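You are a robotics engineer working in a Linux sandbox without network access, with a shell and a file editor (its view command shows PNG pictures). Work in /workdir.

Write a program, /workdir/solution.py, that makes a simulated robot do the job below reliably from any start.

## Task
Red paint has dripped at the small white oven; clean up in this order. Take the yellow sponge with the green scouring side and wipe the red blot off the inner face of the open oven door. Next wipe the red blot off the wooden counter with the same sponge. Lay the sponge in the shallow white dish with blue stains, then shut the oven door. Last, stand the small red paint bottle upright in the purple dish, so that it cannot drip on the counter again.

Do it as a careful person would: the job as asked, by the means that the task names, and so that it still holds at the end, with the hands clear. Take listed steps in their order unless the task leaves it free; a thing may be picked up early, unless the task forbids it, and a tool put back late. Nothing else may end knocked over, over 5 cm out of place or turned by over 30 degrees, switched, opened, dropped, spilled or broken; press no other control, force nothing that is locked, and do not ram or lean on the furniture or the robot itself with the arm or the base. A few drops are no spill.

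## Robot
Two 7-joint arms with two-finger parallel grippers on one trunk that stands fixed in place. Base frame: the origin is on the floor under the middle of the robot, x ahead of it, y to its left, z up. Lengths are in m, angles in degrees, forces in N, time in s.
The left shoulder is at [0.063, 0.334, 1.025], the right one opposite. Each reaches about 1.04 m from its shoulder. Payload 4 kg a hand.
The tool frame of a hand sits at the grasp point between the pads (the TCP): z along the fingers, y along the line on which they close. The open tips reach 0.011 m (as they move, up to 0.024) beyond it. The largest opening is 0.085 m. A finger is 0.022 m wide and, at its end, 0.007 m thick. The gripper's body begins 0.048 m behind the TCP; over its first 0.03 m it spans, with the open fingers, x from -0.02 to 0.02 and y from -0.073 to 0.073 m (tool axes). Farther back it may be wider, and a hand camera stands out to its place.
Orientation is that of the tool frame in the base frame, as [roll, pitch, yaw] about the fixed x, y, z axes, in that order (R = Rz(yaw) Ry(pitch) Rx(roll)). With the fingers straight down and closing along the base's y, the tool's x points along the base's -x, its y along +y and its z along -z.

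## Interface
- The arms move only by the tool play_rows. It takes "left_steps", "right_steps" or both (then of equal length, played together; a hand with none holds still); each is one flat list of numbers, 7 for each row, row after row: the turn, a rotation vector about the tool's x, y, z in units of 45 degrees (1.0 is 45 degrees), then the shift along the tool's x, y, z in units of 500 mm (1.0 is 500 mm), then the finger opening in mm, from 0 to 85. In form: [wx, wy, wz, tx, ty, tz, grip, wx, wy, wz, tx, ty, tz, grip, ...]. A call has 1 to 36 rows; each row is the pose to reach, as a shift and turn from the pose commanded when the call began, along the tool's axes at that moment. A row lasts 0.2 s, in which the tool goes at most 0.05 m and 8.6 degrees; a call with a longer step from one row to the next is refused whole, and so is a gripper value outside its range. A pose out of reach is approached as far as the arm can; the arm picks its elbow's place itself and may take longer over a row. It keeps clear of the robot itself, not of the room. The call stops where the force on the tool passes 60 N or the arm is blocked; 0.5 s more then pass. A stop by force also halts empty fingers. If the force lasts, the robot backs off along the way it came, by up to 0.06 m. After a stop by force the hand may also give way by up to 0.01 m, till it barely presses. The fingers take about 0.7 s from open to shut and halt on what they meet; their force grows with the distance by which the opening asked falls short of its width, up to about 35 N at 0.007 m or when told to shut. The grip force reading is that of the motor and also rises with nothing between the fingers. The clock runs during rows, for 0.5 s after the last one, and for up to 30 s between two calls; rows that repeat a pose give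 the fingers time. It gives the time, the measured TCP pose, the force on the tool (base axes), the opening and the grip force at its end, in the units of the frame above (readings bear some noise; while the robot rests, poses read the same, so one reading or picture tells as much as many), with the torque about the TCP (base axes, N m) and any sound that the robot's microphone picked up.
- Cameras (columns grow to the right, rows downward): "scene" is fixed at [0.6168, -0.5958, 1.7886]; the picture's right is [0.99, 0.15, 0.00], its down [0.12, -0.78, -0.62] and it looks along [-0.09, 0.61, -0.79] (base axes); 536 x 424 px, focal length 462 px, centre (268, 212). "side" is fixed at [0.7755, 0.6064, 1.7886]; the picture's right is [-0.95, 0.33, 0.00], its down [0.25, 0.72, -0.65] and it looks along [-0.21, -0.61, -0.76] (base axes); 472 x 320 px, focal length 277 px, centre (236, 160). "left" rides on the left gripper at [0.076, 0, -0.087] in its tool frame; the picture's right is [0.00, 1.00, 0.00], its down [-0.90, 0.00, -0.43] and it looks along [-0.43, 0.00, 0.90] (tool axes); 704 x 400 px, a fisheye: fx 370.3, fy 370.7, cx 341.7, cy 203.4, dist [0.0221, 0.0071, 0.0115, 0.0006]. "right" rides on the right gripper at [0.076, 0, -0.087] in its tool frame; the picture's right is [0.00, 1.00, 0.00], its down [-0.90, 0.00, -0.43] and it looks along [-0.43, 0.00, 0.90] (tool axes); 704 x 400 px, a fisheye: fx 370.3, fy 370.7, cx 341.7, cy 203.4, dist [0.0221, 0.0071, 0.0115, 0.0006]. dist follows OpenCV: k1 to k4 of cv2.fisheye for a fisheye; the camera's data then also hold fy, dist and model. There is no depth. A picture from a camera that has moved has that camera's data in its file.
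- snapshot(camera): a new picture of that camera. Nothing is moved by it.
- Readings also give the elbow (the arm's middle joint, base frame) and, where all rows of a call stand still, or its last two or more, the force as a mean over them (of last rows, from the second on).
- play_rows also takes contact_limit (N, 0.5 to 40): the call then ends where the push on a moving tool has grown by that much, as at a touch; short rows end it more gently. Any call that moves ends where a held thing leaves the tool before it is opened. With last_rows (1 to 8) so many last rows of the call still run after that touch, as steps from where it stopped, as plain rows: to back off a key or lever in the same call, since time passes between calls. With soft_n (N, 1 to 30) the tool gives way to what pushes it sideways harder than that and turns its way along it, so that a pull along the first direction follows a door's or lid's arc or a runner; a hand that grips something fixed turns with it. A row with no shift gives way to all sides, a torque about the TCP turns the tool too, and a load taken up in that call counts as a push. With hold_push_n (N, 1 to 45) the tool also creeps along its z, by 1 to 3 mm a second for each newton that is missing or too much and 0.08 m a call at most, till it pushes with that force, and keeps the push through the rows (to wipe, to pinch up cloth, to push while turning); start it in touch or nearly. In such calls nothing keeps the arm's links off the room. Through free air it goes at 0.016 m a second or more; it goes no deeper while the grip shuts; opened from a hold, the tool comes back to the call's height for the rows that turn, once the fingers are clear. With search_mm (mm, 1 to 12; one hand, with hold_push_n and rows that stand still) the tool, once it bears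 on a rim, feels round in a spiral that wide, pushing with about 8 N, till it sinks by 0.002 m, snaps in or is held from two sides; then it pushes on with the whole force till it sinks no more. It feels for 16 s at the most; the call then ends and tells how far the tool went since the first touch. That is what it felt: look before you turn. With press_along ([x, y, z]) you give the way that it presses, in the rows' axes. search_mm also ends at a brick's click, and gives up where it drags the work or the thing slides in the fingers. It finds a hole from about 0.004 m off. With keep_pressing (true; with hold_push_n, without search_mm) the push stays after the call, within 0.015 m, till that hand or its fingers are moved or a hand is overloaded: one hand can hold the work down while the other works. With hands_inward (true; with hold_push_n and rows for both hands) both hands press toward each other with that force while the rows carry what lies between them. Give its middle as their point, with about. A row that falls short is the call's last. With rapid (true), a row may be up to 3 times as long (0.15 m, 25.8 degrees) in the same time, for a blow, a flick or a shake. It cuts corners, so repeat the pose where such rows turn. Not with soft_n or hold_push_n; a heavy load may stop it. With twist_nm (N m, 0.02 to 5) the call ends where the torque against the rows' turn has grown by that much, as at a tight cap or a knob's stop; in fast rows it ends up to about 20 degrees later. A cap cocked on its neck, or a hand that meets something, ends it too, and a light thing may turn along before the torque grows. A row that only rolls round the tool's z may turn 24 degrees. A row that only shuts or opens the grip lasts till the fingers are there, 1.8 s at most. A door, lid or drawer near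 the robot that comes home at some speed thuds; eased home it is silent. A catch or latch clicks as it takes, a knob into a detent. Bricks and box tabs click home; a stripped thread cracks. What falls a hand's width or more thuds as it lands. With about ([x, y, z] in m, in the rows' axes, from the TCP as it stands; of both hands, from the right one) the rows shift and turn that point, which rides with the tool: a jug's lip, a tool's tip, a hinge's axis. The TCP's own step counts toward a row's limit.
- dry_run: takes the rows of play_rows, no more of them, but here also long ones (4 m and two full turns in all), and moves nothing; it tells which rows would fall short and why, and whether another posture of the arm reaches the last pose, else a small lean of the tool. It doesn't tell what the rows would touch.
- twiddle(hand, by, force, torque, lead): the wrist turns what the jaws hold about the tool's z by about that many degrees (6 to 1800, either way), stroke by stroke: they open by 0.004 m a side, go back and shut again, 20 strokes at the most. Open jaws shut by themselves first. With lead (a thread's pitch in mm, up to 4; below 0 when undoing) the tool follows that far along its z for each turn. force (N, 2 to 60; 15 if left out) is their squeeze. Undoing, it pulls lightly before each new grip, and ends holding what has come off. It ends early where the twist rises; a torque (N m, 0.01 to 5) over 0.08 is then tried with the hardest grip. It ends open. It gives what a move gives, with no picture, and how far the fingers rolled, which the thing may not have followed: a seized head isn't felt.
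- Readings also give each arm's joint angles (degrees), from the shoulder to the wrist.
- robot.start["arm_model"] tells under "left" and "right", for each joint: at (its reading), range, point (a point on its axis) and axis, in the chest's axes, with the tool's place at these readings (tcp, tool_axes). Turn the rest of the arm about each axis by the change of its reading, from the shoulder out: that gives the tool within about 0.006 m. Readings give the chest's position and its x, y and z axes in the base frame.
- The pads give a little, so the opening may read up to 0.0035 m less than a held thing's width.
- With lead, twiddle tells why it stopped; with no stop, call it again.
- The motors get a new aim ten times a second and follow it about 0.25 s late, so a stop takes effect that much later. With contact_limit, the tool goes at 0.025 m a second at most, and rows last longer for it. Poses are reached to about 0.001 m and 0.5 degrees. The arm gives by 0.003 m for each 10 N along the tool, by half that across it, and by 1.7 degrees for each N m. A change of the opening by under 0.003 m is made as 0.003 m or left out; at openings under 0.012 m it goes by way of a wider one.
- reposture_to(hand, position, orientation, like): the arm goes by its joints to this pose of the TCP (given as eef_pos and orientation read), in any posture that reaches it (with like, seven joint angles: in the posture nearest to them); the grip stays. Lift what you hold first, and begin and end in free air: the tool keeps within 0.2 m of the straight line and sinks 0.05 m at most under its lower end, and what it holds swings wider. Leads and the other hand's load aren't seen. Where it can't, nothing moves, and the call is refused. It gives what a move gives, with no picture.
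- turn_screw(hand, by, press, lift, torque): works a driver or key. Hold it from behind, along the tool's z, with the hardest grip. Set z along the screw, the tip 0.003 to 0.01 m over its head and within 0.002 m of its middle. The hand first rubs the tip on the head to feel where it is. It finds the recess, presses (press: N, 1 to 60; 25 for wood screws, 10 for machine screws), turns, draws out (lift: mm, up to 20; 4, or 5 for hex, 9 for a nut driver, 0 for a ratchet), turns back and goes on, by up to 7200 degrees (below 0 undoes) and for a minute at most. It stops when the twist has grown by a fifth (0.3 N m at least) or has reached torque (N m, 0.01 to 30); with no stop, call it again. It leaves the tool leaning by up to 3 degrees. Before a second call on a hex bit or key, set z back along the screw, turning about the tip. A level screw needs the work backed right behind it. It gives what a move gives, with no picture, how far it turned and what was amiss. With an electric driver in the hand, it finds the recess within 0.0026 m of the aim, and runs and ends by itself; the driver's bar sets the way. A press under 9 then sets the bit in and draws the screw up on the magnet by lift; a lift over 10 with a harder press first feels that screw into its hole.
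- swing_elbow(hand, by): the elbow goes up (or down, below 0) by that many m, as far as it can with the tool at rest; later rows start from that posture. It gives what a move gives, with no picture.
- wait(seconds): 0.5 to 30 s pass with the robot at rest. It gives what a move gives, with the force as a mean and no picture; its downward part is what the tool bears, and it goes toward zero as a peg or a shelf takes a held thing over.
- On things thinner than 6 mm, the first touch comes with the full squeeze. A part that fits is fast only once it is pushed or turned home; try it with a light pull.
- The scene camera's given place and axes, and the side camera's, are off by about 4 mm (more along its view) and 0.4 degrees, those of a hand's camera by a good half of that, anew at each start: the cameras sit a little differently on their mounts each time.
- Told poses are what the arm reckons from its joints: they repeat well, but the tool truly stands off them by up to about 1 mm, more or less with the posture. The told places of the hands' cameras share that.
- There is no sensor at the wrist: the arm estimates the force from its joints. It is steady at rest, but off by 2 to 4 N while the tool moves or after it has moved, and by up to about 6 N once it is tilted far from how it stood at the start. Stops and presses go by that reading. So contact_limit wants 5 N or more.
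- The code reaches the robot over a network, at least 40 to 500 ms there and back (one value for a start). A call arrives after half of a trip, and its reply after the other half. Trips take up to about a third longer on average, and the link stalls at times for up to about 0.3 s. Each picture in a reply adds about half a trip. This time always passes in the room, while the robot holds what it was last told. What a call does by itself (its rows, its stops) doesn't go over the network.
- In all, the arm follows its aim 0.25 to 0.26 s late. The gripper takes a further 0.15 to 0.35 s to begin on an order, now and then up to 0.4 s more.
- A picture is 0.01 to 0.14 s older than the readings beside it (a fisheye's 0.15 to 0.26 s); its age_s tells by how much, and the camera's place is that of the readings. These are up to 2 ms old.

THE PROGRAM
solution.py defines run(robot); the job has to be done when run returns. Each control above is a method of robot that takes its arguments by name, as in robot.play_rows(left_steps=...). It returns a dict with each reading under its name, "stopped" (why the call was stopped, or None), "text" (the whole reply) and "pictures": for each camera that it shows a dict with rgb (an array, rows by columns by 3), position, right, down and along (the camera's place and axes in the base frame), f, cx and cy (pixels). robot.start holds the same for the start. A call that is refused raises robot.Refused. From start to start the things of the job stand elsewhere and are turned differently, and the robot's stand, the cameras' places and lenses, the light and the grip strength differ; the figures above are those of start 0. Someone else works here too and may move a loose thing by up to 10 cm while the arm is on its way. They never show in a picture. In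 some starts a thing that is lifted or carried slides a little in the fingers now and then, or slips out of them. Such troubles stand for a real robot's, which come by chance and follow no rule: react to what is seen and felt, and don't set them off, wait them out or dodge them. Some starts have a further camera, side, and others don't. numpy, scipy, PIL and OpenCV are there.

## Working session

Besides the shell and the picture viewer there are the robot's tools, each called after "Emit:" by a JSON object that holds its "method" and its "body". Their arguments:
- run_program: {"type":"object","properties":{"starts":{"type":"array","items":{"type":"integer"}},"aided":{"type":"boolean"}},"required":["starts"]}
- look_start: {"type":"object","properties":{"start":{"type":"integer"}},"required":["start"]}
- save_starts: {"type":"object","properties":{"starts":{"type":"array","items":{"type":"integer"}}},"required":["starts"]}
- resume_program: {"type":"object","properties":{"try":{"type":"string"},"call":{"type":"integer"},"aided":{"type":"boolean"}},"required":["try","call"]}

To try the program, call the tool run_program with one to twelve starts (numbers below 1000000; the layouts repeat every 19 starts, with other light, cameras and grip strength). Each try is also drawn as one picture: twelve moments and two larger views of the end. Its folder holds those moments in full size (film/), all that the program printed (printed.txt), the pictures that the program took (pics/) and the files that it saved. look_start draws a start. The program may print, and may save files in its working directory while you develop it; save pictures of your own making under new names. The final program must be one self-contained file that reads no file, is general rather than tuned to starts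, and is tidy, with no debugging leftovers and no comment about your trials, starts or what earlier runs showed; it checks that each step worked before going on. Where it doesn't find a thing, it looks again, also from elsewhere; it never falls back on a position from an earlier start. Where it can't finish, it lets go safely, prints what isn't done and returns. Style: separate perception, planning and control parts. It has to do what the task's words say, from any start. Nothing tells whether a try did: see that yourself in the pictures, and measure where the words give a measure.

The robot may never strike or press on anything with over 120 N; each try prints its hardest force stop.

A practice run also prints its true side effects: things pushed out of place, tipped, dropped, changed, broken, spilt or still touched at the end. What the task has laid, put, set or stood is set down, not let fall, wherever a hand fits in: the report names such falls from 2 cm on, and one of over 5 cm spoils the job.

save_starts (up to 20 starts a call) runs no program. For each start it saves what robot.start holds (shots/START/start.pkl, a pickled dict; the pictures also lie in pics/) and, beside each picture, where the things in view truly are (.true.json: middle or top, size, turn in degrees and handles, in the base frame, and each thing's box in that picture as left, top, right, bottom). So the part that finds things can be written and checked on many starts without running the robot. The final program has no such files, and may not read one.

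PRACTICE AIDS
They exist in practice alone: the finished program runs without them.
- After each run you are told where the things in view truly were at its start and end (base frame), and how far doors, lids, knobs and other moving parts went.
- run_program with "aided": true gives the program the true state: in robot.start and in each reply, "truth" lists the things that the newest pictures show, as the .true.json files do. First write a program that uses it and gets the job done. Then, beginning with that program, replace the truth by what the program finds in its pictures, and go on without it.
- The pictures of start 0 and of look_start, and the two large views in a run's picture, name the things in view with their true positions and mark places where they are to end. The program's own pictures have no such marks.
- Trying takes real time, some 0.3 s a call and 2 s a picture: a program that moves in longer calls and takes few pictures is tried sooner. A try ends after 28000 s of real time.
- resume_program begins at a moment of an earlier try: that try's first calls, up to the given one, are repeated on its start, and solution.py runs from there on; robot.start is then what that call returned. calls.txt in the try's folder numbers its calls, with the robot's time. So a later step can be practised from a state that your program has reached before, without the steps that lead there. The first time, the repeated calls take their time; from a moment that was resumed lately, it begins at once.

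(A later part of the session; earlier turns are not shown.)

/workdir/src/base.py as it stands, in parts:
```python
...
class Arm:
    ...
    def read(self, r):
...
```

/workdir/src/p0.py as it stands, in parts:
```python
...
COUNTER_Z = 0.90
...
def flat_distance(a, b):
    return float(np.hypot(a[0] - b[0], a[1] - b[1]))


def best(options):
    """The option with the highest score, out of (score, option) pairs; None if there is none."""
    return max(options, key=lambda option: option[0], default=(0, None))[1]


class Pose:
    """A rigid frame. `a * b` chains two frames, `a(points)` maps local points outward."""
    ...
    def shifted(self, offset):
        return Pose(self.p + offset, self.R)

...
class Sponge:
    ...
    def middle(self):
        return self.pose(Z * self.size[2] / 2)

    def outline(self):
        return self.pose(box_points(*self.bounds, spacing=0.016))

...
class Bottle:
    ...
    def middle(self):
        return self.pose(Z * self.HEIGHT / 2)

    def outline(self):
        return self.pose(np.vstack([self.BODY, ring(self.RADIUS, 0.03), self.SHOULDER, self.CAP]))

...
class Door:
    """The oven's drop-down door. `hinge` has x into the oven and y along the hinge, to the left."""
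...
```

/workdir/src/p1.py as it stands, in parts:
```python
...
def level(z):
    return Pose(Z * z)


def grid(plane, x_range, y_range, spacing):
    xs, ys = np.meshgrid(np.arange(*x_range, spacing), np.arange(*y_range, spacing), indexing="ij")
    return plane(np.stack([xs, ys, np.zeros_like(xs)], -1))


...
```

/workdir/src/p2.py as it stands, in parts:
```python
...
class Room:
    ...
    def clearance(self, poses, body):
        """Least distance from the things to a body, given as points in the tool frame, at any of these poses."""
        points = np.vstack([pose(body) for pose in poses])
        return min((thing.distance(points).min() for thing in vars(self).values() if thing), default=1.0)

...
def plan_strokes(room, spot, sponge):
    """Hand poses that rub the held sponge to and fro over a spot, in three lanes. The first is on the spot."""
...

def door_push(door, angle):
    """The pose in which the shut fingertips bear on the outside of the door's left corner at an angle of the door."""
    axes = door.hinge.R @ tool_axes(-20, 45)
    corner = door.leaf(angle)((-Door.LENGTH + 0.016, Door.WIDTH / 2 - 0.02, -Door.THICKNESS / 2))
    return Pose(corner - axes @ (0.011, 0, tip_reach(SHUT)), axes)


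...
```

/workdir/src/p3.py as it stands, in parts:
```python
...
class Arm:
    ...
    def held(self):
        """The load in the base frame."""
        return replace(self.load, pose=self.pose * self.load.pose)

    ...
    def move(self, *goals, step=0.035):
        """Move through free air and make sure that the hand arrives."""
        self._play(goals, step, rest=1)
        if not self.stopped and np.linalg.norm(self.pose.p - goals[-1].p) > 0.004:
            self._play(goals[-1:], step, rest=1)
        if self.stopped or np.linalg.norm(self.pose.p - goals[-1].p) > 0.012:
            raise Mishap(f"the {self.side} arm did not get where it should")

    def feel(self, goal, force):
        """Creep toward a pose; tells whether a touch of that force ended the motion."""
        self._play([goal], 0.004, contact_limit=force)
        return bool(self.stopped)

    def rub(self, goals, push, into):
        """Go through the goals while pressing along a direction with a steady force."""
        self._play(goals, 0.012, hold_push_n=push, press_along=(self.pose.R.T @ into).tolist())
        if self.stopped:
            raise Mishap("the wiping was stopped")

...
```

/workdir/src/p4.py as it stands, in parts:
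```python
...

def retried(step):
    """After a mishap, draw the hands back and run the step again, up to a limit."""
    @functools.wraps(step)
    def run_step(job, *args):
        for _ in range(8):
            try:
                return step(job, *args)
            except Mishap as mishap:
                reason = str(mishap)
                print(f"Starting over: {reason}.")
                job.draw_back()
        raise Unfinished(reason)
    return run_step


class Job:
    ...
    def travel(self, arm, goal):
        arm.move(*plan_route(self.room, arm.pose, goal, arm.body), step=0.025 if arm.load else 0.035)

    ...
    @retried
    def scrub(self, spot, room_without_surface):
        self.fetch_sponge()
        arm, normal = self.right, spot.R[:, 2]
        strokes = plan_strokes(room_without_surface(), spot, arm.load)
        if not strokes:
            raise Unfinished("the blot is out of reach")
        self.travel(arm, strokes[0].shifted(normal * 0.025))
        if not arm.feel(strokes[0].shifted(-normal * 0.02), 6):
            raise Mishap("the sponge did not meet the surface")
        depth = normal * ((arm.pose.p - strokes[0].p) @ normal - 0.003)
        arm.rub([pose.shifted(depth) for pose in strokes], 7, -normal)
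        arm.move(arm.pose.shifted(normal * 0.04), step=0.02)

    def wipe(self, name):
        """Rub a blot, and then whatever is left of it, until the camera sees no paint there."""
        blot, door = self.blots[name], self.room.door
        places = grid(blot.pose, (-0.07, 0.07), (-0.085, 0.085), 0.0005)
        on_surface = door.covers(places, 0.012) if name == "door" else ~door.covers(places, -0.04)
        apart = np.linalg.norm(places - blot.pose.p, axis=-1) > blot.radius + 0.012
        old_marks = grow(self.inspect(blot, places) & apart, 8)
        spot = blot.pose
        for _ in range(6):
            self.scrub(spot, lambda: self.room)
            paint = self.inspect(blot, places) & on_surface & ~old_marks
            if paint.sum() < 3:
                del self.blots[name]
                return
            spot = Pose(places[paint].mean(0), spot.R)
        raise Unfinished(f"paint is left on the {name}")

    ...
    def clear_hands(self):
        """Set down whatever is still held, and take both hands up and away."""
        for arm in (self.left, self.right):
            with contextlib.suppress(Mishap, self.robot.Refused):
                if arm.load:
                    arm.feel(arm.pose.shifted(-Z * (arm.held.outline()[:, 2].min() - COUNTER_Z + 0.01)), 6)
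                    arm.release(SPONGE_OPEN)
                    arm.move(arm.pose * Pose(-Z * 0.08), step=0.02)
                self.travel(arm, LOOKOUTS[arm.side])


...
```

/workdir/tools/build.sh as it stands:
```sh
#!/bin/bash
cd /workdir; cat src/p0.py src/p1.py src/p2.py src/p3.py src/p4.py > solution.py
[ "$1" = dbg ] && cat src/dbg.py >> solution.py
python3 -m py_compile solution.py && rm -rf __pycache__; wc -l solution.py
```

View /workdir/view/a.png

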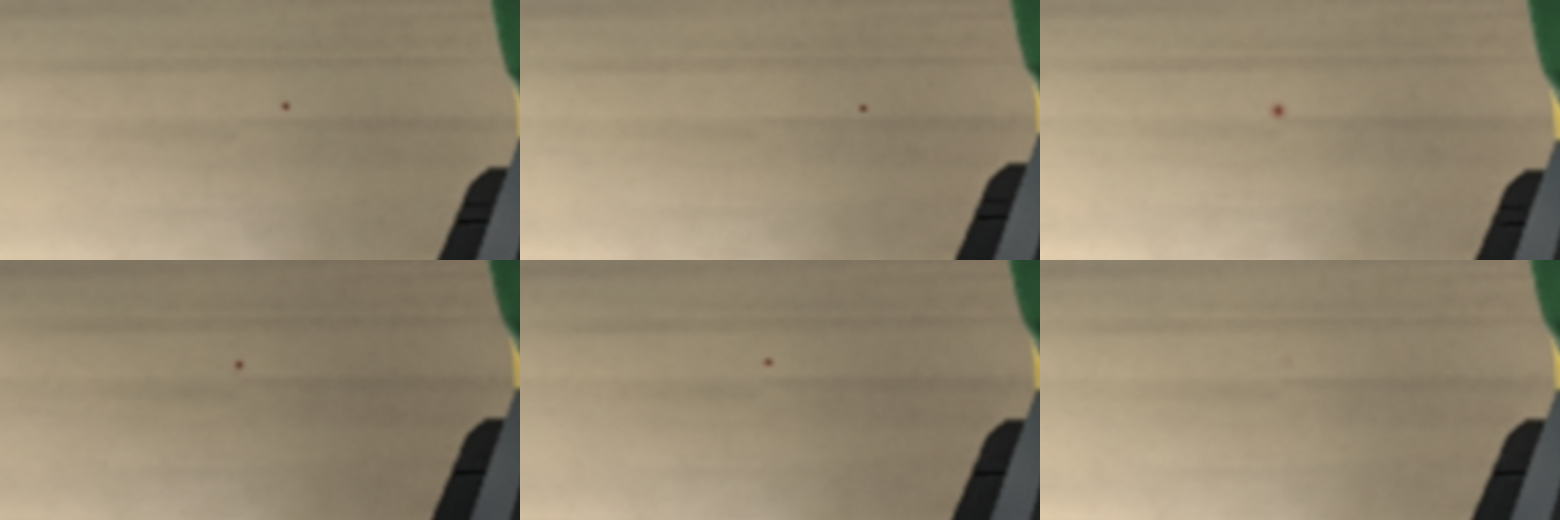

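```bash
cd /workdir && python3 - <<'EOF'
p=open('src/p4.py').read()
p=p.replace("def scrub(self, spot, room_without_surface):","def scrub(self, spot):").replace("plan_strokes(room_without_surface(), spot","plan_strokes(self.room, spot").replace("self.scrub(spot, lambda: self.room)","self.scrub(spot)")
p=p.replace("@ normal - 0.003)\n        arm.rub([pose.shifted(depth) for pose in strokes], 7, -normal)","@ normal - 0.001)\n        arm.rub([pose.shifted(depth) for pose in strokes], WIPING_PUSH, -normal)")
p=p.replace("\n\ndef retried(step):","\nWIPING_PUSH = 3.5\n\n\ndef retried(step):")
p=p.replace("arm.move(arm.pose.shifted(normal * 0.04), step=0.02)","arm.move(strokes[0].shifted(normal * 0.04), step=0.02)")
p=p.replace('''                    arm.feel(arm.pose.shifted(-Z * (arm.held.outline()[:, 2].min() - COUNTER_Z + 0.01)), 6)
''','''                    place = plan_free_place(self.room, arm.pose.p)
                    hand = arm.pose.shifted(place - (*arm.held.middle[:2], arm.held.outline()[:, 2].min()))
                    self.travel(arm, hand.shifted(Z * 0.02))
                    arm.feel(hand.shifted(-Z * 0.02), 6)
''')
open('src/p4.py','w').write(p)
p=open('src/p2.py').read()
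p=p.replace('''def door_push(''','''def plan_free_place(room, near):
    """A bare place on the counter beside the oven, close to a point."""
    places = grid(room.door.hinge * level(-Door.HINGE_HEIGHT), (-0.19, -0.09), (0.25, 0.70), 0.02).reshape(-1, 3)
    return best((min(room.clearance([Pose(place)], [Z * 0.02]), 0.09) - 0.1 * flat_distance(place, near), place)
                for place in places)


def door_push(''')
open('src/p2.py','w').write(p)
EOF
cat > tools/brief.sh <<'EOF'
#!/bin/bash
# brief.sh RUN : condensed logs
for d in /workdir/runs/$1_*; do echo "== $(basename $d): $(grep -v '^Done' $d/printed.txt | tr '\n' ' ')"; 
grep -E "red_marks|plan_drag|plan_sponge_grasp G|refit" $d/log.txt | awk '{ if ($3=="red_marks") printf "m%s ",$5; else if ($3=="plan_drag") printf "DRAG "; else if ($3=="refit_held") { if ($4=="None") printf "(None) "; else { s=$5 $6 $7; gsub(/\.0/,"",s); n=split(s,a,/[],[]/); if (a[2]^2+a[3]^2+a[4]^2>16 || $9^2>16) printf "(%s %s) ",s,$9 } } else printf "G[%s %s %s] ",$7,$8,$12 }'; echo; done
EOF
chmod +x tools/brief.sh; tools/build.sh dbg
```

```text
1395 solution.py
```

Emit:
{"method": "run_program", "body": {"starts": [38,39,40,41,42,43], "aided": true}}

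```text
start 38: the program ran to its end; ended at 281 s after 106 calls; force stops 0; side effects: none; picture: runs/011_start38/film.png
truly, at the start (base frame, m): sponge middle [0.606, -0.131, 0.916]; mixing dish middle [0.77, -0.05, 0.91], turned 0.0 degrees; clay oven door middle [0.667, -0.311, 0.938], turned to 82.7 degrees (shut 0.0, open 88.0); separated paint bottle middle [0.746, 0.166, 0.949], turned 158.0 degrees; bead sorting dish middle [0.697, 0.279, 0.918], turned -10.0 degrees
truly, at the end (base frame, m): sponge middle [0.77, -0.052, 0.923]; mixing dish middle [0.768, -0.051, 0.91], turned -1.0 degrees; clay oven door middle [0.787, -0.311, 1.043], turned to -0.0 degrees (shut 0.0, open 88.0); separated paint bottle middle [0.697, 0.279, 0.953], turned 166.0 degrees; bead sorting dish middle [0.697, 0.279, 0.918], turned -10.0 degrees; sealed bead barrel middle [0.61, 0.41, 0.95], turned 0.0 degrees; lump of clay middle [0.579, 0.528, 0.914]; bead tumbler start key middle [0.85, 0.27, 1.012], slid to -0.0 (shut 0.0, open 0.003); lump of clay middle [0.672, 0.527, 0.916]; clay star middle [0.924, -0.324, 1.169], turned 40.0 degrees; bead tumbler front roller middle [0.846, 0.38, 0.94], turned to 0.0 degrees (shut 0.0, open 360.0); clay star middle [0.925, -0.373, 1.169], turned 0.0 degrees; clay oven temperature dial middle [0.773, -0.532, 1.092], turned to -0.0 degrees (shut 0.0, open 270.0); bead tumbler middle [0.88, 0.343, 0.955], turned -90.0 degrees; baking tile middle [0.95, -0.35, 1.163], turned 0.0 degrees
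truly, parts that move: clay oven door turns from 0 (shut) to 88 (open) degrees: 82.7 at the start, -0 to 82.7 on the way, -0 at the end; bead tumbler start key slides from 0 (shut) to 3 (open) mm: -0 at the start, -0 to -0 on the way, -0 at the end; bead tumbler front roller turns from 0 (shut) to 360 (open) degrees: 0 at the start, 0 to 0 on the way, 0 at the end; clay oven temperature dial turns from 0 (shut) to 270 (open) degrees: -0 at the start, -0 to -0 on the way, -0 at the end; clay scale tare button slides from 0 (shut) to 2 (open) mm: -0 at the start, -0 to -0 on the way, -0 at the end; clay oven timer dial turns from 0 (shut) to 270 (open) degrees: -0 at the start, -0 to -0 on the way, -0 at the end; gift bows drawer slides from 0 (shut) to 350 (open) mm: 0 at the start, 0 to 0 on the way, 0 at the end; bead tumbler rear roller turns from 0 (shut) to 360 (open) degrees: 0 at the start, 0 to 0 on the way, 0 at the end
Done: look over the counter.
Done: wipe the oven door.
Done: wipe the counter.
Done: lay the sponge in the white dish.
Done: shut the oven door.
Done: stand the paint bottle in the purple dish.

start 39: the program ran to its end; ended at 215 s after 73 calls; force stops 0; side effects: none; picture: runs/011_start39/film.png
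truly, at the start (base frame, m): sponge middle [0.581, -0.093, 0.916]; mixing dish middle [0.74, -0.011, 0.91], turned -179.0 degrees; clay oven door middle [0.667, -0.311, 0.938], turned to 82.7 degrees (shut 0.0, open 88.0); separated paint bottle middle [0.624, 0.177, 0.949], turned -125.0 degrees; bead sorting dish middle [0.735, 0.217, 0.918], turned 89.0 degrees
truly, at the end (base frame, m): sponge middle [0.598, 0.053, 0.916]; mixing dish middle [0.74, -0.011, 0.91], turned -179.0 degrees; clay oven door middle [0.667, -0.311, 0.938], turned to 82.7 degrees (shut 0.0, open 88.0); separated paint bottle middle [0.624, 0.177, 0.949], turned -125.0 degrees; bead sorting dish middle [0.735, 0.217, 0.918], turned 89.0 degrees; sealed bead barrel middle [0.61, 0.41, 0.95], turned 0.0 degrees; lump of clay middle [0.579, 0.528, 0.914]; bead tumbler start key middle [0.85, 0.27, 1.012], slid to -0.0 (shut 0.0, open 0.003); lump of clay middle [0.672, 0.527, 0.916]; clay star middle [0.924, -0.324, 1.169], turned 40.0 degrees; bead tumbler front roller middle [0.846, 0.38, 0.94], turned to 0.0 degrees (shut 0.0, open 360.0); clay star middle [0.925, -0.373, 1.169], turned 0.0 degrees; clay oven temperature dial middle [0.773, -0.532, 1.092], turned to -0.0 degrees (shut 0.0, open 270.0); bead tumbler middle [0.88, 0.343, 0.955], turned -90.0 degrees; baking tile middle [0.95, -0.35, 1.163], turned 0.0 degrees
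truly, parts that move: clay oven door turns from 0 (shut) to 88 (open) degrees: 82.7 at the start, 82.7 to 82.7 on the way, 82.7 at the end; bead tumbler start key slides from 0 (shut) to 3 (open) mm: -0 at the start, -0 to -0 on the way, -0 at the end; bead tumbler front roller turns from 0 (shut) to 360 (open) degrees: 0 at the start, 0 to 0 on the way, 0 at the end; clay oven temperature dial turns from 0 (shut) to 270 (open) degrees: -0 at the start, -0 to -0 on the way, -0 at the end; clay scale tare button slides from 0 (shut) to 2 (open) mm: -0 at the start, -0 to -0 on the way, -0 at the end; clay oven timer dial turns from 0 (shut) to 270 (open) degrees: -0 at the start, -0 to -0 on the way, -0 at the end
Done: look over the counter.
Done: wipe the oven door.
Done: wipe the counter.
Stopped: the white dish is out of reach. Not done: lay the sponge in the white dish; shut the oven door; stand the paint bottle in the purple dish.

start 40: the program ran to its end; ended at 180 s after 63 calls; force stops 0; side effects: none; picture: runs/011_start40/film.png
truly, at the start (base frame, m): sponge middle [0.616, -0.045, 0.916]; mixing dish middle [0.77, 0.0, 0.91], turned 0.0 degrees; clay oven door middle [0.667, -0.261, 0.938], turned to 82.7 degrees (shut 0.0, open 88.0); separated paint bottle middle [0.626, 0.368, 0.949], turned -14.0 degrees; bead sorting dish middle [0.714, 0.22, 0.918], turned 108.0 degrees
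truly, at the end (base frame, m): sponge middle [0.612, 0.014, 0.916]; mixing dish middle [0.77, 0.0, 0.91], turned 0.0 degrees; clay oven door middle [0.667, -0.261, 0.938], turned to 82.7 degrees (shut 0.0, open 88.0); separated paint bottle middle [0.626, 0.368, 0.949], turned -14.0 degrees; bead sorting dish middle [0.714, 0.22, 0.918], turned 108.0 degrees; sealed bead barrel middle [0.61, 0.46, 0.95], turned 0.0 degrees; bead tumbler start key middle [0.85, 0.32, 1.012], slid to -0.0 (shut 0.0, open 0.003); lump of clay middle [0.579, 0.578, 0.914]; clay star middle [0.924, -0.274, 1.169], turned 40.0 degrees; clay oven temperature dial middle [0.773, -0.482, 1.092], turned to -0.0 degrees (shut 0.0, open 270.0); lump of clay middle [0.672, 0.577, 0.916]; clay star middle [0.925, -0.323, 1.169], turned 0.0 degrees; bead tumbler front roller middle [0.846, 0.43, 0.94], turned to 0.0 degrees (shut 0.0, open 360.0); baking tile middle [0.95, -0.3, 1.163], turned 0.0 degrees; bead tumbler middle [0.88, 0.393, 0.955], turned -90.0 degrees; clay oven timer dial middle [0.773, -0.482, 0.994], turned to -0.0 degrees (shut 0.0, open 270.0)
truly, parts that move: clay oven door turns from 0 (shut) to 88 (open) degrees: 82.7 at the start, 82.7 to 82.7 on the way, 82.7 at the end; bead tumbler start key slides from 0 (shut) to 3 (open) mm: -0 at the start, -0 to -0 on the way, -0 at the end; bead tumbler front roller turns from 0 (shut) to 360 (open) degrees: 0 at the start, 0 to 0 on the way, 0 at the end; clay oven temperature dial turns from 0 (shut) to 270 (open) degrees: -0 at the start, -0 to -0 on the way, -0 at the end; clay oven timer dial turns from 0 (shut) to 270 (open) degrees: -0 at the start, -0 to -0 on the way, -0 at the end; clay scale tare button slides from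 0 (shut) to 2 (open) mm: -0 at the start, -0 to -0 on the way, -0 at the end; gift bows drawer slides from 0 (shut) to 350 (open) mm: 0 at the start, 0 to 0 on the way, 0 at the end
Done: look over the counter.
Done: wipe the oven door.
Done: wipe the counter.
Stopped: the white dish is out of reach. Not done: lay the sponge in the white dish; shut the oven door; stand the paint bottle in the purple dish.

start 41: the program ran to its end; ended at 174 s after 64 calls; force stops 0; side effects: none; picture: runs/011_start41/film.png
truly, at the start (base frame, m): sponge middle [0.588, -0.041, 0.916]; mixing dish middle [0.77, 0.0, 0.91], turned 0.0 degrees; clay oven door middle [0.667, -0.261, 0.938], turned to 82.7 degrees (shut 0.0, open 88.0); separated paint bottle middle [0.733, 0.481, 0.949], turned -60.0 degrees; bead sorting dish middle [0.744, 0.188, 0.918], turned 95.0 degrees
truly, at the end (base frame, m): sponge middle [0.596, 0.012, 0.916]; mixing dish middle [0.77, 0.0, 0.91], turned 0.0 degrees; clay oven door middle [0.667, -0.261, 0.938], turned to 82.7 degrees (shut 0.0, open 88.0); separated paint bottle middle [0.733, 0.481, 0.949], turned -60.0 degrees; bead sorting dish middle [0.744, 0.188, 0.918], turned 95.0 degrees; sealed bead barrel middle [0.61, 0.46, 0.95], turned 0.0 degrees; bead tumbler start key middle [0.85, 0.32, 1.012], slid to -0.0 (shut 0.0, open 0.003); lump of clay middle [0.579, 0.578, 0.914]; clay star middle [0.924, -0.274, 1.169], turned 40.0 degrees; clay oven temperature dial middle [0.773, -0.482, 1.092], turned to -0.0 degrees (shut 0.0, open 270.0); clay star middle [0.925, -0.323, 1.169], turned 0.0 degrees; lump of clay middle [0.672, 0.577, 0.916]; bead tumbler front roller middle [0.846, 0.43, 0.94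], turned to 0.0 degrees (shut 0.0, open 360.0); baking tile middle [0.95, -0.3, 1.163], turned 0.0 degrees; bead tumbler middle [0.88, 0.393, 0.955], turned -90.0 degrees; clay oven timer dial middle [0.773, -0.482, 0.994], turned to -0.0 degrees (shut 0.0, open 270.0)
truly, parts that move: clay oven door turns from 0 (shut) to 88 (open) degrees: 82.7 at the start, 82.7 to 82.7 on the way, 82.7 at the end; bead tumbler start key slides from 0 (shut) to 3 (open) mm: -0 at the start, -0 to -0 on the way, -0 at the end; bead tumbler front roller turns from 0 (shut) to 360 (open) degrees: 0 at the start, 0 to 0 on the way, 0 at the end; clay oven temperature dial turns from 0 (shut) to 270 (open) degrees: -0 at the start, -0 to -0 on the way, -0 at the end; clay oven timer dial turns from 0 (shut) to 270 (open) degrees: -0 at the start, -0 to -0 on the way, -0 at the end; clay scale tare button slides from 0 (shut) to 2 (open) mm: -0 at the start, -0 to -0 on the way, -0 at the end
Done: look over the counter.
Done: wipe the oven door.
Done: wipe the counter.
Stopped: the white dish is out of reach. Not done: lay the sponge in the white dish; shut the oven door; stand the paint bottle in the purple dish.

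start 42: the program ran to its end; ended at 214 s after 95 calls; force stops 0; side effects: none; picture: runs/011_start42/film.png
truly, at the start (base frame, m): sponge middle [0.547, -0.084, 0.916]; mixing dish middle [0.742, -0.035, 0.91], turned -90.0 degrees; clay oven door middle [0.667, -0.311, 0.938], turned to 82.7 degrees (shut 0.0, open 88.0); separated paint bottle middle [0.617, 0.171, 0.949], turned 107.0 degrees; bead sorting dish middle [0.73, 0.24, 0.918], turned 0.0 degrees
truly, at the end (base frame, m): sponge middle [0.744, -0.033, 0.924]; mixing dish middle [0.741, -0.035, 0.91], turned -90.0 degrees; clay oven door middle [0.787, -0.311, 1.043], turned to -0.0 degrees (shut 0.0, open 88.0); separated paint bottle middle [0.728, 0.236, 0.953], turned 115.0 degrees; bead sorting dish middle [0.73, 0.24, 0.918], turned 0.0 degrees; sealed bead barrel middle [0.61, 0.41, 0.95], turned 0.0 degrees; lump of clay middle [0.579, 0.528, 0.914]; bead tumbler start key middle [0.85, 0.27, 1.012], slid to -0.0 (shut 0.0, open 0.003); lump of clay middle [0.672, 0.527, 0.916]; clay star middle [0.924, -0.324, 1.169], turned 40.0 degrees; bead tumbler front roller middle [0.846, 0.38, 0.94], turned to 0.0 degrees (shut 0.0, open 360.0); clay star middle [0.925, -0.373, 1.169], turned 0.0 degrees; clay oven temperature dial middle [0.773, -0.532, 1.092], turned to -0.0 degrees (shut 0.0, open 270.0); bead tumbler middle [0.88, 0.343, 0.955], turned -90.0 degrees; baking tile middle [0.95, -0.35, 1.163], turned 0.0 degrees
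truly, parts that move: clay oven door turns from 0 (shut) to 88 (open) degrees: 82.7 at the start, -0 to 82.7 on the way, -0 at the end; bead tumbler start key slides from 0 (shut) to 3 (open) mm: -0 at the start, -0 to -0 on the way, -0 at the end; bead tumbler front roller turns from 0 (shut) to 360 (open) degrees: 0 at the start, 0 to 0 on the way, 0 at the end; clay oven temperature dial turns from 0 (shut) to 270 (open) degrees: -0 at the start, -0 to -0 on the way, -0 at the end; clay scale tare button slides from 0 (shut) to 2 (open) mm: -0 at the start, -0 to -0 on the way, -0 at the end; gift bows drawer slides from 0 (shut) to 350 (open) mm: 0 at the start, 0 to 0 on the way, 0 at the end; clay oven timer dial turns from 0 (shut) to 270 (open) degrees: -0 at the start, -0 to -0 on the way, -0 at the end; bead tumbler rear roller turns from 0 (shut) to 360 (open) degrees: 0 at the start, 0 to 0 on the way, 0 at the end
Done: look over the counter.
Done: wipe the oven door.
Done: wipe the counter.
Done: lay the sponge in the white dish.
Done: shut the oven door.
Done: stand the paint bottle in the purple dish.

start 43: the program ran to its end; ended at 103 s after 52 calls; force stops 0; side effects: none; picture: runs/011_start43/film.png
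truly, at the start (base frame, m): sponge middle [0.634, -0.088, 0.916]; mixing dish middle [0.77, -0.05, 0.91], turned 0.0 degrees; clay oven door middle [0.667, -0.311, 0.938], turned to 82.7 degrees (shut 0.0, open 88.0); separated paint bottle middle [0.727, 0.308, 0.949], turned -12.0 degrees; bead sorting dish middle [0.751, 0.1, 0.918], turned 83.0 degrees
truly, at the end (base frame, m): sponge middle [0.594, -0.04, 0.916]; mixing dish middle [0.77, -0.05, 0.91], turned 0.0 degrees; clay oven door middle [0.667, -0.311, 0.938], turned to 82.7 degrees (shut 0.0, open 88.0); separated paint bottle middle [0.727, 0.308, 0.949], turned -12.0 degrees; bead sorting dish middle [0.751, 0.1, 0.918], turned 83.0 degrees; sealed bead barrel middle [0.61, 0.41, 0.95], turned 0.0 degrees; lump of clay middle [0.579, 0.528, 0.914]; bead tumbler start key middle [0.85, 0.27, 1.012], slid to -0.0 (shut 0.0, open 0.003); lump of clay middle [0.672, 0.527, 0.916]; clay star middle [0.924, -0.324, 1.169], turned 40.0 degrees; bead tumbler front roller middle [0.846, 0.38, 0.94], turned to 0.0 degrees (shut 0.0, open 360.0); clay star middle [0.925, -0.373, 1.169], turned 0.0 degrees; clay oven temperature dial middle [0.773, -0.532, 1.092], turned to 0.0 degrees (shut 0.0, open 270.0); bead tumbler middle [0.88, 0.343, 0.955], turned -90.0 degrees; baking tile middle [0.95, -0.35, 1.163], turned 0.0 degrees
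truly, parts that move: clay oven door turns from 0 (shut) to 88 (open) degrees: 82.7 at the start, 82.7 to 82.7 on the way, 82.7 at the end; bead tumbler start key slides from 0 (shut) to 3 (open) mm: -0 at the start, -0 to -0 on the way, -0 at the end; bead tumbler front roller turns from 0 (shut) to 360 (open) degrees: 0 at the start, 0 to 0 on the way, 0 at the end; clay oven temperature dial turns from 0 (shut) to 270 (open) degrees: 0 at the start, 0 to 0 on the way, 0 at the end; clay scale tare button slides from 0 (shut) to 2 (open) mm: -0 at the start, -0 to -0 on the way, -0 at the end; gift bows drawer slides from 0 (shut) to 350 (open) mm: 0 at the start, 0 to 0 on the way, 0 at the end; clay oven timer dial turns from 0 (shut) to 270 (open) degrees: -0 at the start, -0 to -0 on the way, -0 at the end
Done: look over the counter.
Starting over: the place of the blot is hidden.
Starting over: the place of the blot is hidden.
Starting over: the place of the blot is hidden.
Starting over: the place of the blot is hidden.
Starting over: the place of the blot is hidden.
Starting over: the place of the blot is hidden.
Starting over: the place of the blot is hidden.
Starting over: the place of the blot is hidden.
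Stopped: the place of the blot is hidden. Not done: wipe the oven door; wipe the counter; lay the sponge in the white dish; shut the oven door; stand the paint bottle in the purple dish.
```

```bash
cd /workdir && tools/brief.sh 011 | cut -c1-330; for s in 39 40 41; do grep -E "find_dish|plan_setting" runs/011_start$s/log.txt | tail -3 | cut -c1-100; done; sed -n '/plan_setting/,$p' runs/011_start42/log.txt | grep -v truth | cut -c1-200 | sed -e 's/q \[.*\]//' | head -70
```

```text
== 011_start38: 
DRAG DRAG DRAG G[h66 l10) 0.017)] G[h64 l20) 0.012)] ([1,2,-1] -5) m3014 m0 m1470 m23 m15 m0 
== 011_start39: Stopped: the white dish is out of reach. Not done: lay the sponge in the white dish; shut the oven door; stand the paint bottle in the purple dish. 
DRAG G[h10 l10) 0.014)] G[h11 l10) 0.014)] m2535 m286 m38 m0 m1617 m58 m0 
== 011_start40: Stopped: the white dish is out of reach. Not done: lay the sponge in the white dish; shut the oven door; stand the paint bottle in the purple dish. 
G[h-78 l10) 0.021)] G[h-76 l20) 0.023)] ([2,-7,6] -3) m3164 m62 m0 m1566 m178 m0 
== 011_start41: Stopped: the white dish is out of reach. Not done: lay the sponge in the white dish; shut the oven door; stand the paint bottle in the purple dish. 
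DRAG G[h25 l10) 0.015)] G[h25 l10) 0.015)] ([2,1,-4] -2) m3012 m37 m0 m1800 m92 m0 
== 011_start42: 
G[h77 l20) 0.012)] G[h256 l20) 0.037)] G[h257 l20) 0.034)] G[h73 l10) 0.015)] G[h75 l10) 0.017)] G[h257 l20) 0.036)] G[h258 l20) 0.035)] G[h256 l20) 0.031)] m2759 m84 m0 m1182 m0 ([-0,0,-5] 4) 
== 011_start43: Starting over: the place of the blot is hidden. Starting over: the place of the blot is hidden. Starting over: the place of the blot is hidden. Starting over: the place of the blot is hidden. Starting over: the place of the blot is hidden. Starting over: the place of the blot is hidden. Starting over: the place o
G[h-29 l40) 0.005)] G[h-29 l40) 0.005)] m1731 m1193 m1758 m1213 m1764 m1200 m1689 m1160 m1530 m1247 m1600 m1249 m1470 m995 m1477 m1014 
#9 t21.7 find_dish Dish([0.736, 0.219] 0.036) cpu 0.1
#67 t199.1 find_dish Dish([0.741, -0.01] 0.020) cpu 0.1
#67 t199.1 plan_setting None cpu 0.0
#55 t161.7 plan_setting Pose([0.757, -0.006, 0.939] h20 l23) cpu 0.0
#57 t164.8 find_dish Dish([0.774, -0.0] 0.020) cpu 0.0
#57 t164.8 plan_setting None cpu 0.0
#4 t17.4 find_dish Dish([0.745, 0.195] 0.036) cpu 0.1
#58 t160.0 find_dish Dish([0.766, 0.0] 0.020) cpu 0.1
#58 t160.0 plan_setting None cpu 0.0
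#57 t150.8 plan_setting Pose([0.729, -0.034, 0.942] h10 l25) cpu 0.0
#58 t153.5    r play 8  [0.7296, -0.0352, 0.9795] F [1.2, -1.3, 0.6] gap 0.04 3.9 
#59 t153.5 refit_held mid [-0.0, -0.0, -0.0] turn -1 cpu 0.0
#59 t153.5 find_dish Dish([0.743, -0.033] 0.020) cpu 0.0
#59 t153.5 plan_setting Pose([0.733, -0.035, 0.942] h10 l26) cpu 0.0
#60 t154.9    r play 3  [0.7327, -0.035, 0.9619] F [0.5, -2.7, 1.1] gap 0.04 4.3 
#61 t157.0    r play 11 {'contact_limit': 5} [0.734, -0.0338, 0.9474] F [1.5, -1.2, 2.9] gap 0.0403 5.6  stopped in row 7 (right hand): the force on the tool changed by 
#62 t159.0    r play 4  [0.7334, -0.0339, 0.946] F [1.7, -1.4, 0.2] gap 0.0705 0.0 
#63 t160.5    r play 4  [0.7333, -0.0348, 0.996] F [0.7, -0.4, 0.2] gap 0.0705 0.1 
#64 t162.3    r play 6  [0.6834, -0.0326, 1.0603] F [1.1, 0.2, 0.0] gap 0.0705 0.0 
#65 t162.3 find_sponge Sponge([0.739, -0.032, 0.907] yaw 9 up [0.0, 0.0, 1.0] h32) cpu 0.2
#66 t162.3 find_dish Dish([0.738, -0.034] 0.020) cpu 0.0
#67 t166.5    r play 10  [0.4933, -0.1475, 1.0294] F [-1.3, -1.5, 0.9] gap 0.0 28.8 
#68 t166.5 find_door None cpu 0.1
#69 t168.5    r play 5  [0.4931, -0.147, 0.9293] F [-0.3, -0.4, 0.9] gap 0.0 28.9 
#70 t175.3    r play 31  [0.7179, -0.1455, 1.1437] F [-1.9, -2.4, 0.8] gap 0.0 28.9 
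#71 t178.6    r play 14 {'contact_limit': 10} [0.7567, -0.1451, 1.1485] F [-3.5, -1.1, 1.5] gap 0.0 28.4  heard: click stopped in row 13 (right hand): the force on the t
#72 t180.8    r play 8  [0.6375, -0.1468, 1.1469] F [-2.4, -1.4, 2.0] gap 0.0 28.5 
#73 t182.7    r play 5  [0.5404, -0.1796, 1.23] F [0.3, -0.9, -0.4] gap 0.0853 0.0 
#74 t182.7 find_door None cpu 0.1
#75 t186.0    l play 10  [0.5618, 0.1656, 1.0895] F [-1.6, 1.0, 0.3] gap 0.0603 0.1 
#76 t186.0 find_bottle Bottle([0.621, 0.168, 0.9] yaw 0 up [0.0, 0.0, 1.0]) cpu 0.1
#76 t186.0 plan_bottle_grasp Grasp(Pose([0.616, 0.168, 0.969] h-10 l30) slide 0.000 clear 0.042) cpu 0.0
#77 t188.0    l play 5  [0.5788, 0.1757, 1.0342] F [-1.3, 0.7, 0.2] gap 0.0603 0.0 
#78 t188.0 find_bottle Bottle([0.62, 0.167, 0.9] yaw 0 up [0.0, 0.0, 1.0]) cpu 0.1
#79 t190.3    l play 7  [0.615, 0.167, 0.9685] F [-1.5, 0.4, 1.4] gap 0.0603 0.0 
#80 t192.4    l play 4  [0.6147, 0.1669, 0.9685] F [-1.6, 0.4, 1.3] gap 0.0336 36.7 
#81 t193.8    l play 4  [0.6148, 0.1671, 0.9882] F [-2.0, 0.8, -2.1] gap 0.0336 37.1 
#82 t193.8 refit_held mid [-0.0, 0.0, -5.0] turn 4 cpu 0.0
#83 t196.1    l play 7  [0.6099, 0.2361, 1.0288] F [-0.1, 0.5, -1.2] gap 0.0336 37.3 
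#84 t196.1 refit_held mid [0.0, 0.0, -1.0] turn 1 cpu 0.0
#84 t196.1 find_dish Dish([0.733, 0.236] 0.036) cpu 0.1
#84 t196.1 plan_setting Pose([0.73, 0.235, 0.979] h0 l25) cpu 0.0
#85 t198.7    l play 8  [0.7303, 0.2352, 1.0327] F [-0.8, 0.5, -1.0] gap 0.0336 36.9 
#86 t198.7 refit_held mid [0.0, 0.0, 0.0] turn -0 cpu 0.0
#86 t198.7 find_dish Dish([0.734, 0.235] 0.036) cpu 0.0
#86 t198.7 plan_setting Pose([0.731, 0.235, 0.979] h0 l25) cpu 0.0
#87 t200.6    l play 5  [0.7308, 0.2349, 0.9992] F [-0.9, 0.0, -0.6] gap 0.0336 36.9 
#88 t203.2    l play 11 {'contact_limit': 5} [0.7319, 0.2352, 0.9736] F [-1.1, 0.4, 0.7] gap 0.0336 37.4  stopped in row 10 (left hand): the force on the tool changed by 
#89 t205.2    l play 4  [0.7319, 0.2352, 0.9736] F [-0.7, 0.2, 0.1] gap 0.0603 0.0 
#90 t207.5    l play 8  [0.693, 0.2352, 1.0552] F [-1.3, 0.9, 0.3] gap 0.0603 0.1 
#91 t209.1    l play 5  [0.674, 0.2353, 1.0899] F [-1.0, 0.9, -1.0] gap 0.0603 0.1 
#92 t209.1 find_bottle Bottle([0.731, 0.232, 0.904] yaw 0 up [0.0, 0.0, 1.0]) cpu 0.1
#93 t209.1 find_dish Dish([0.733, 0.236] 0.036) cpu 0.0
#94 t212.3    l play 10  [0.5399, 0.3408, 1.2289] F [-1.9, 0.1, 0.7] gap 0.0603 0.0 
#95 t213.7    r play 4  [0.5403, -0.1798, 1.2299] F [-0.1, -1.1, -0.2] gap 0.0853 0.0 
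```

```bash
cd /workdir; ls; ls src tools runs | head -100; wc -l src/*.py; cat tools/build.sh
```

```text
pics
runs
shots
solution.py
src
start0
tools
view
runs:
002_start0
003_start8
004_start0
004_start11
004_start5
004_start8
005_start8
006_start8
007_start8
008_start19
008_start20
008_start21
008_start22
008_start23
008_start24
008_start25
008_start26
008_start27
008_start28
009_start38
009_start40
010_start38
011_start38
011_start39
011_start40
011_start41
011_start42
011_start43

src:
base.py
dbg.py
dev.py
e1.py
e2.py
e3.py
e4.py
e5.py
p0.py
p1.py
p2.py
p3.py
p4.py
x1.py

tools:
brief.sh
build.sh
evalp.py
final.py
lib.py
montage.py
t1.py
t2.py
  162 src/base.py
   57 src/dbg.py
   16 src/dev.py
   11 src/e1.py
   35 src/e2.py
   31 src/e3.py
   45 src/e4.py
   15 src/e5.py
  276 src/p0.py
  393 src/p1.py
  210 src/p2.py
  107 src/p3.py
  352 src/p4.py
   28 src/x1.py
 1738 total
#!/bin/bash
cd /workdir; cat src/p0.py src/p1.py src/p2.py src/p3.py src/p4.py > solution.py
[ "$1" = dbg ] && cat src/dbg.py >> solution.py
python3 -m py_compile solution.py && rm -rf __pycache__; wc -l solution.py
```

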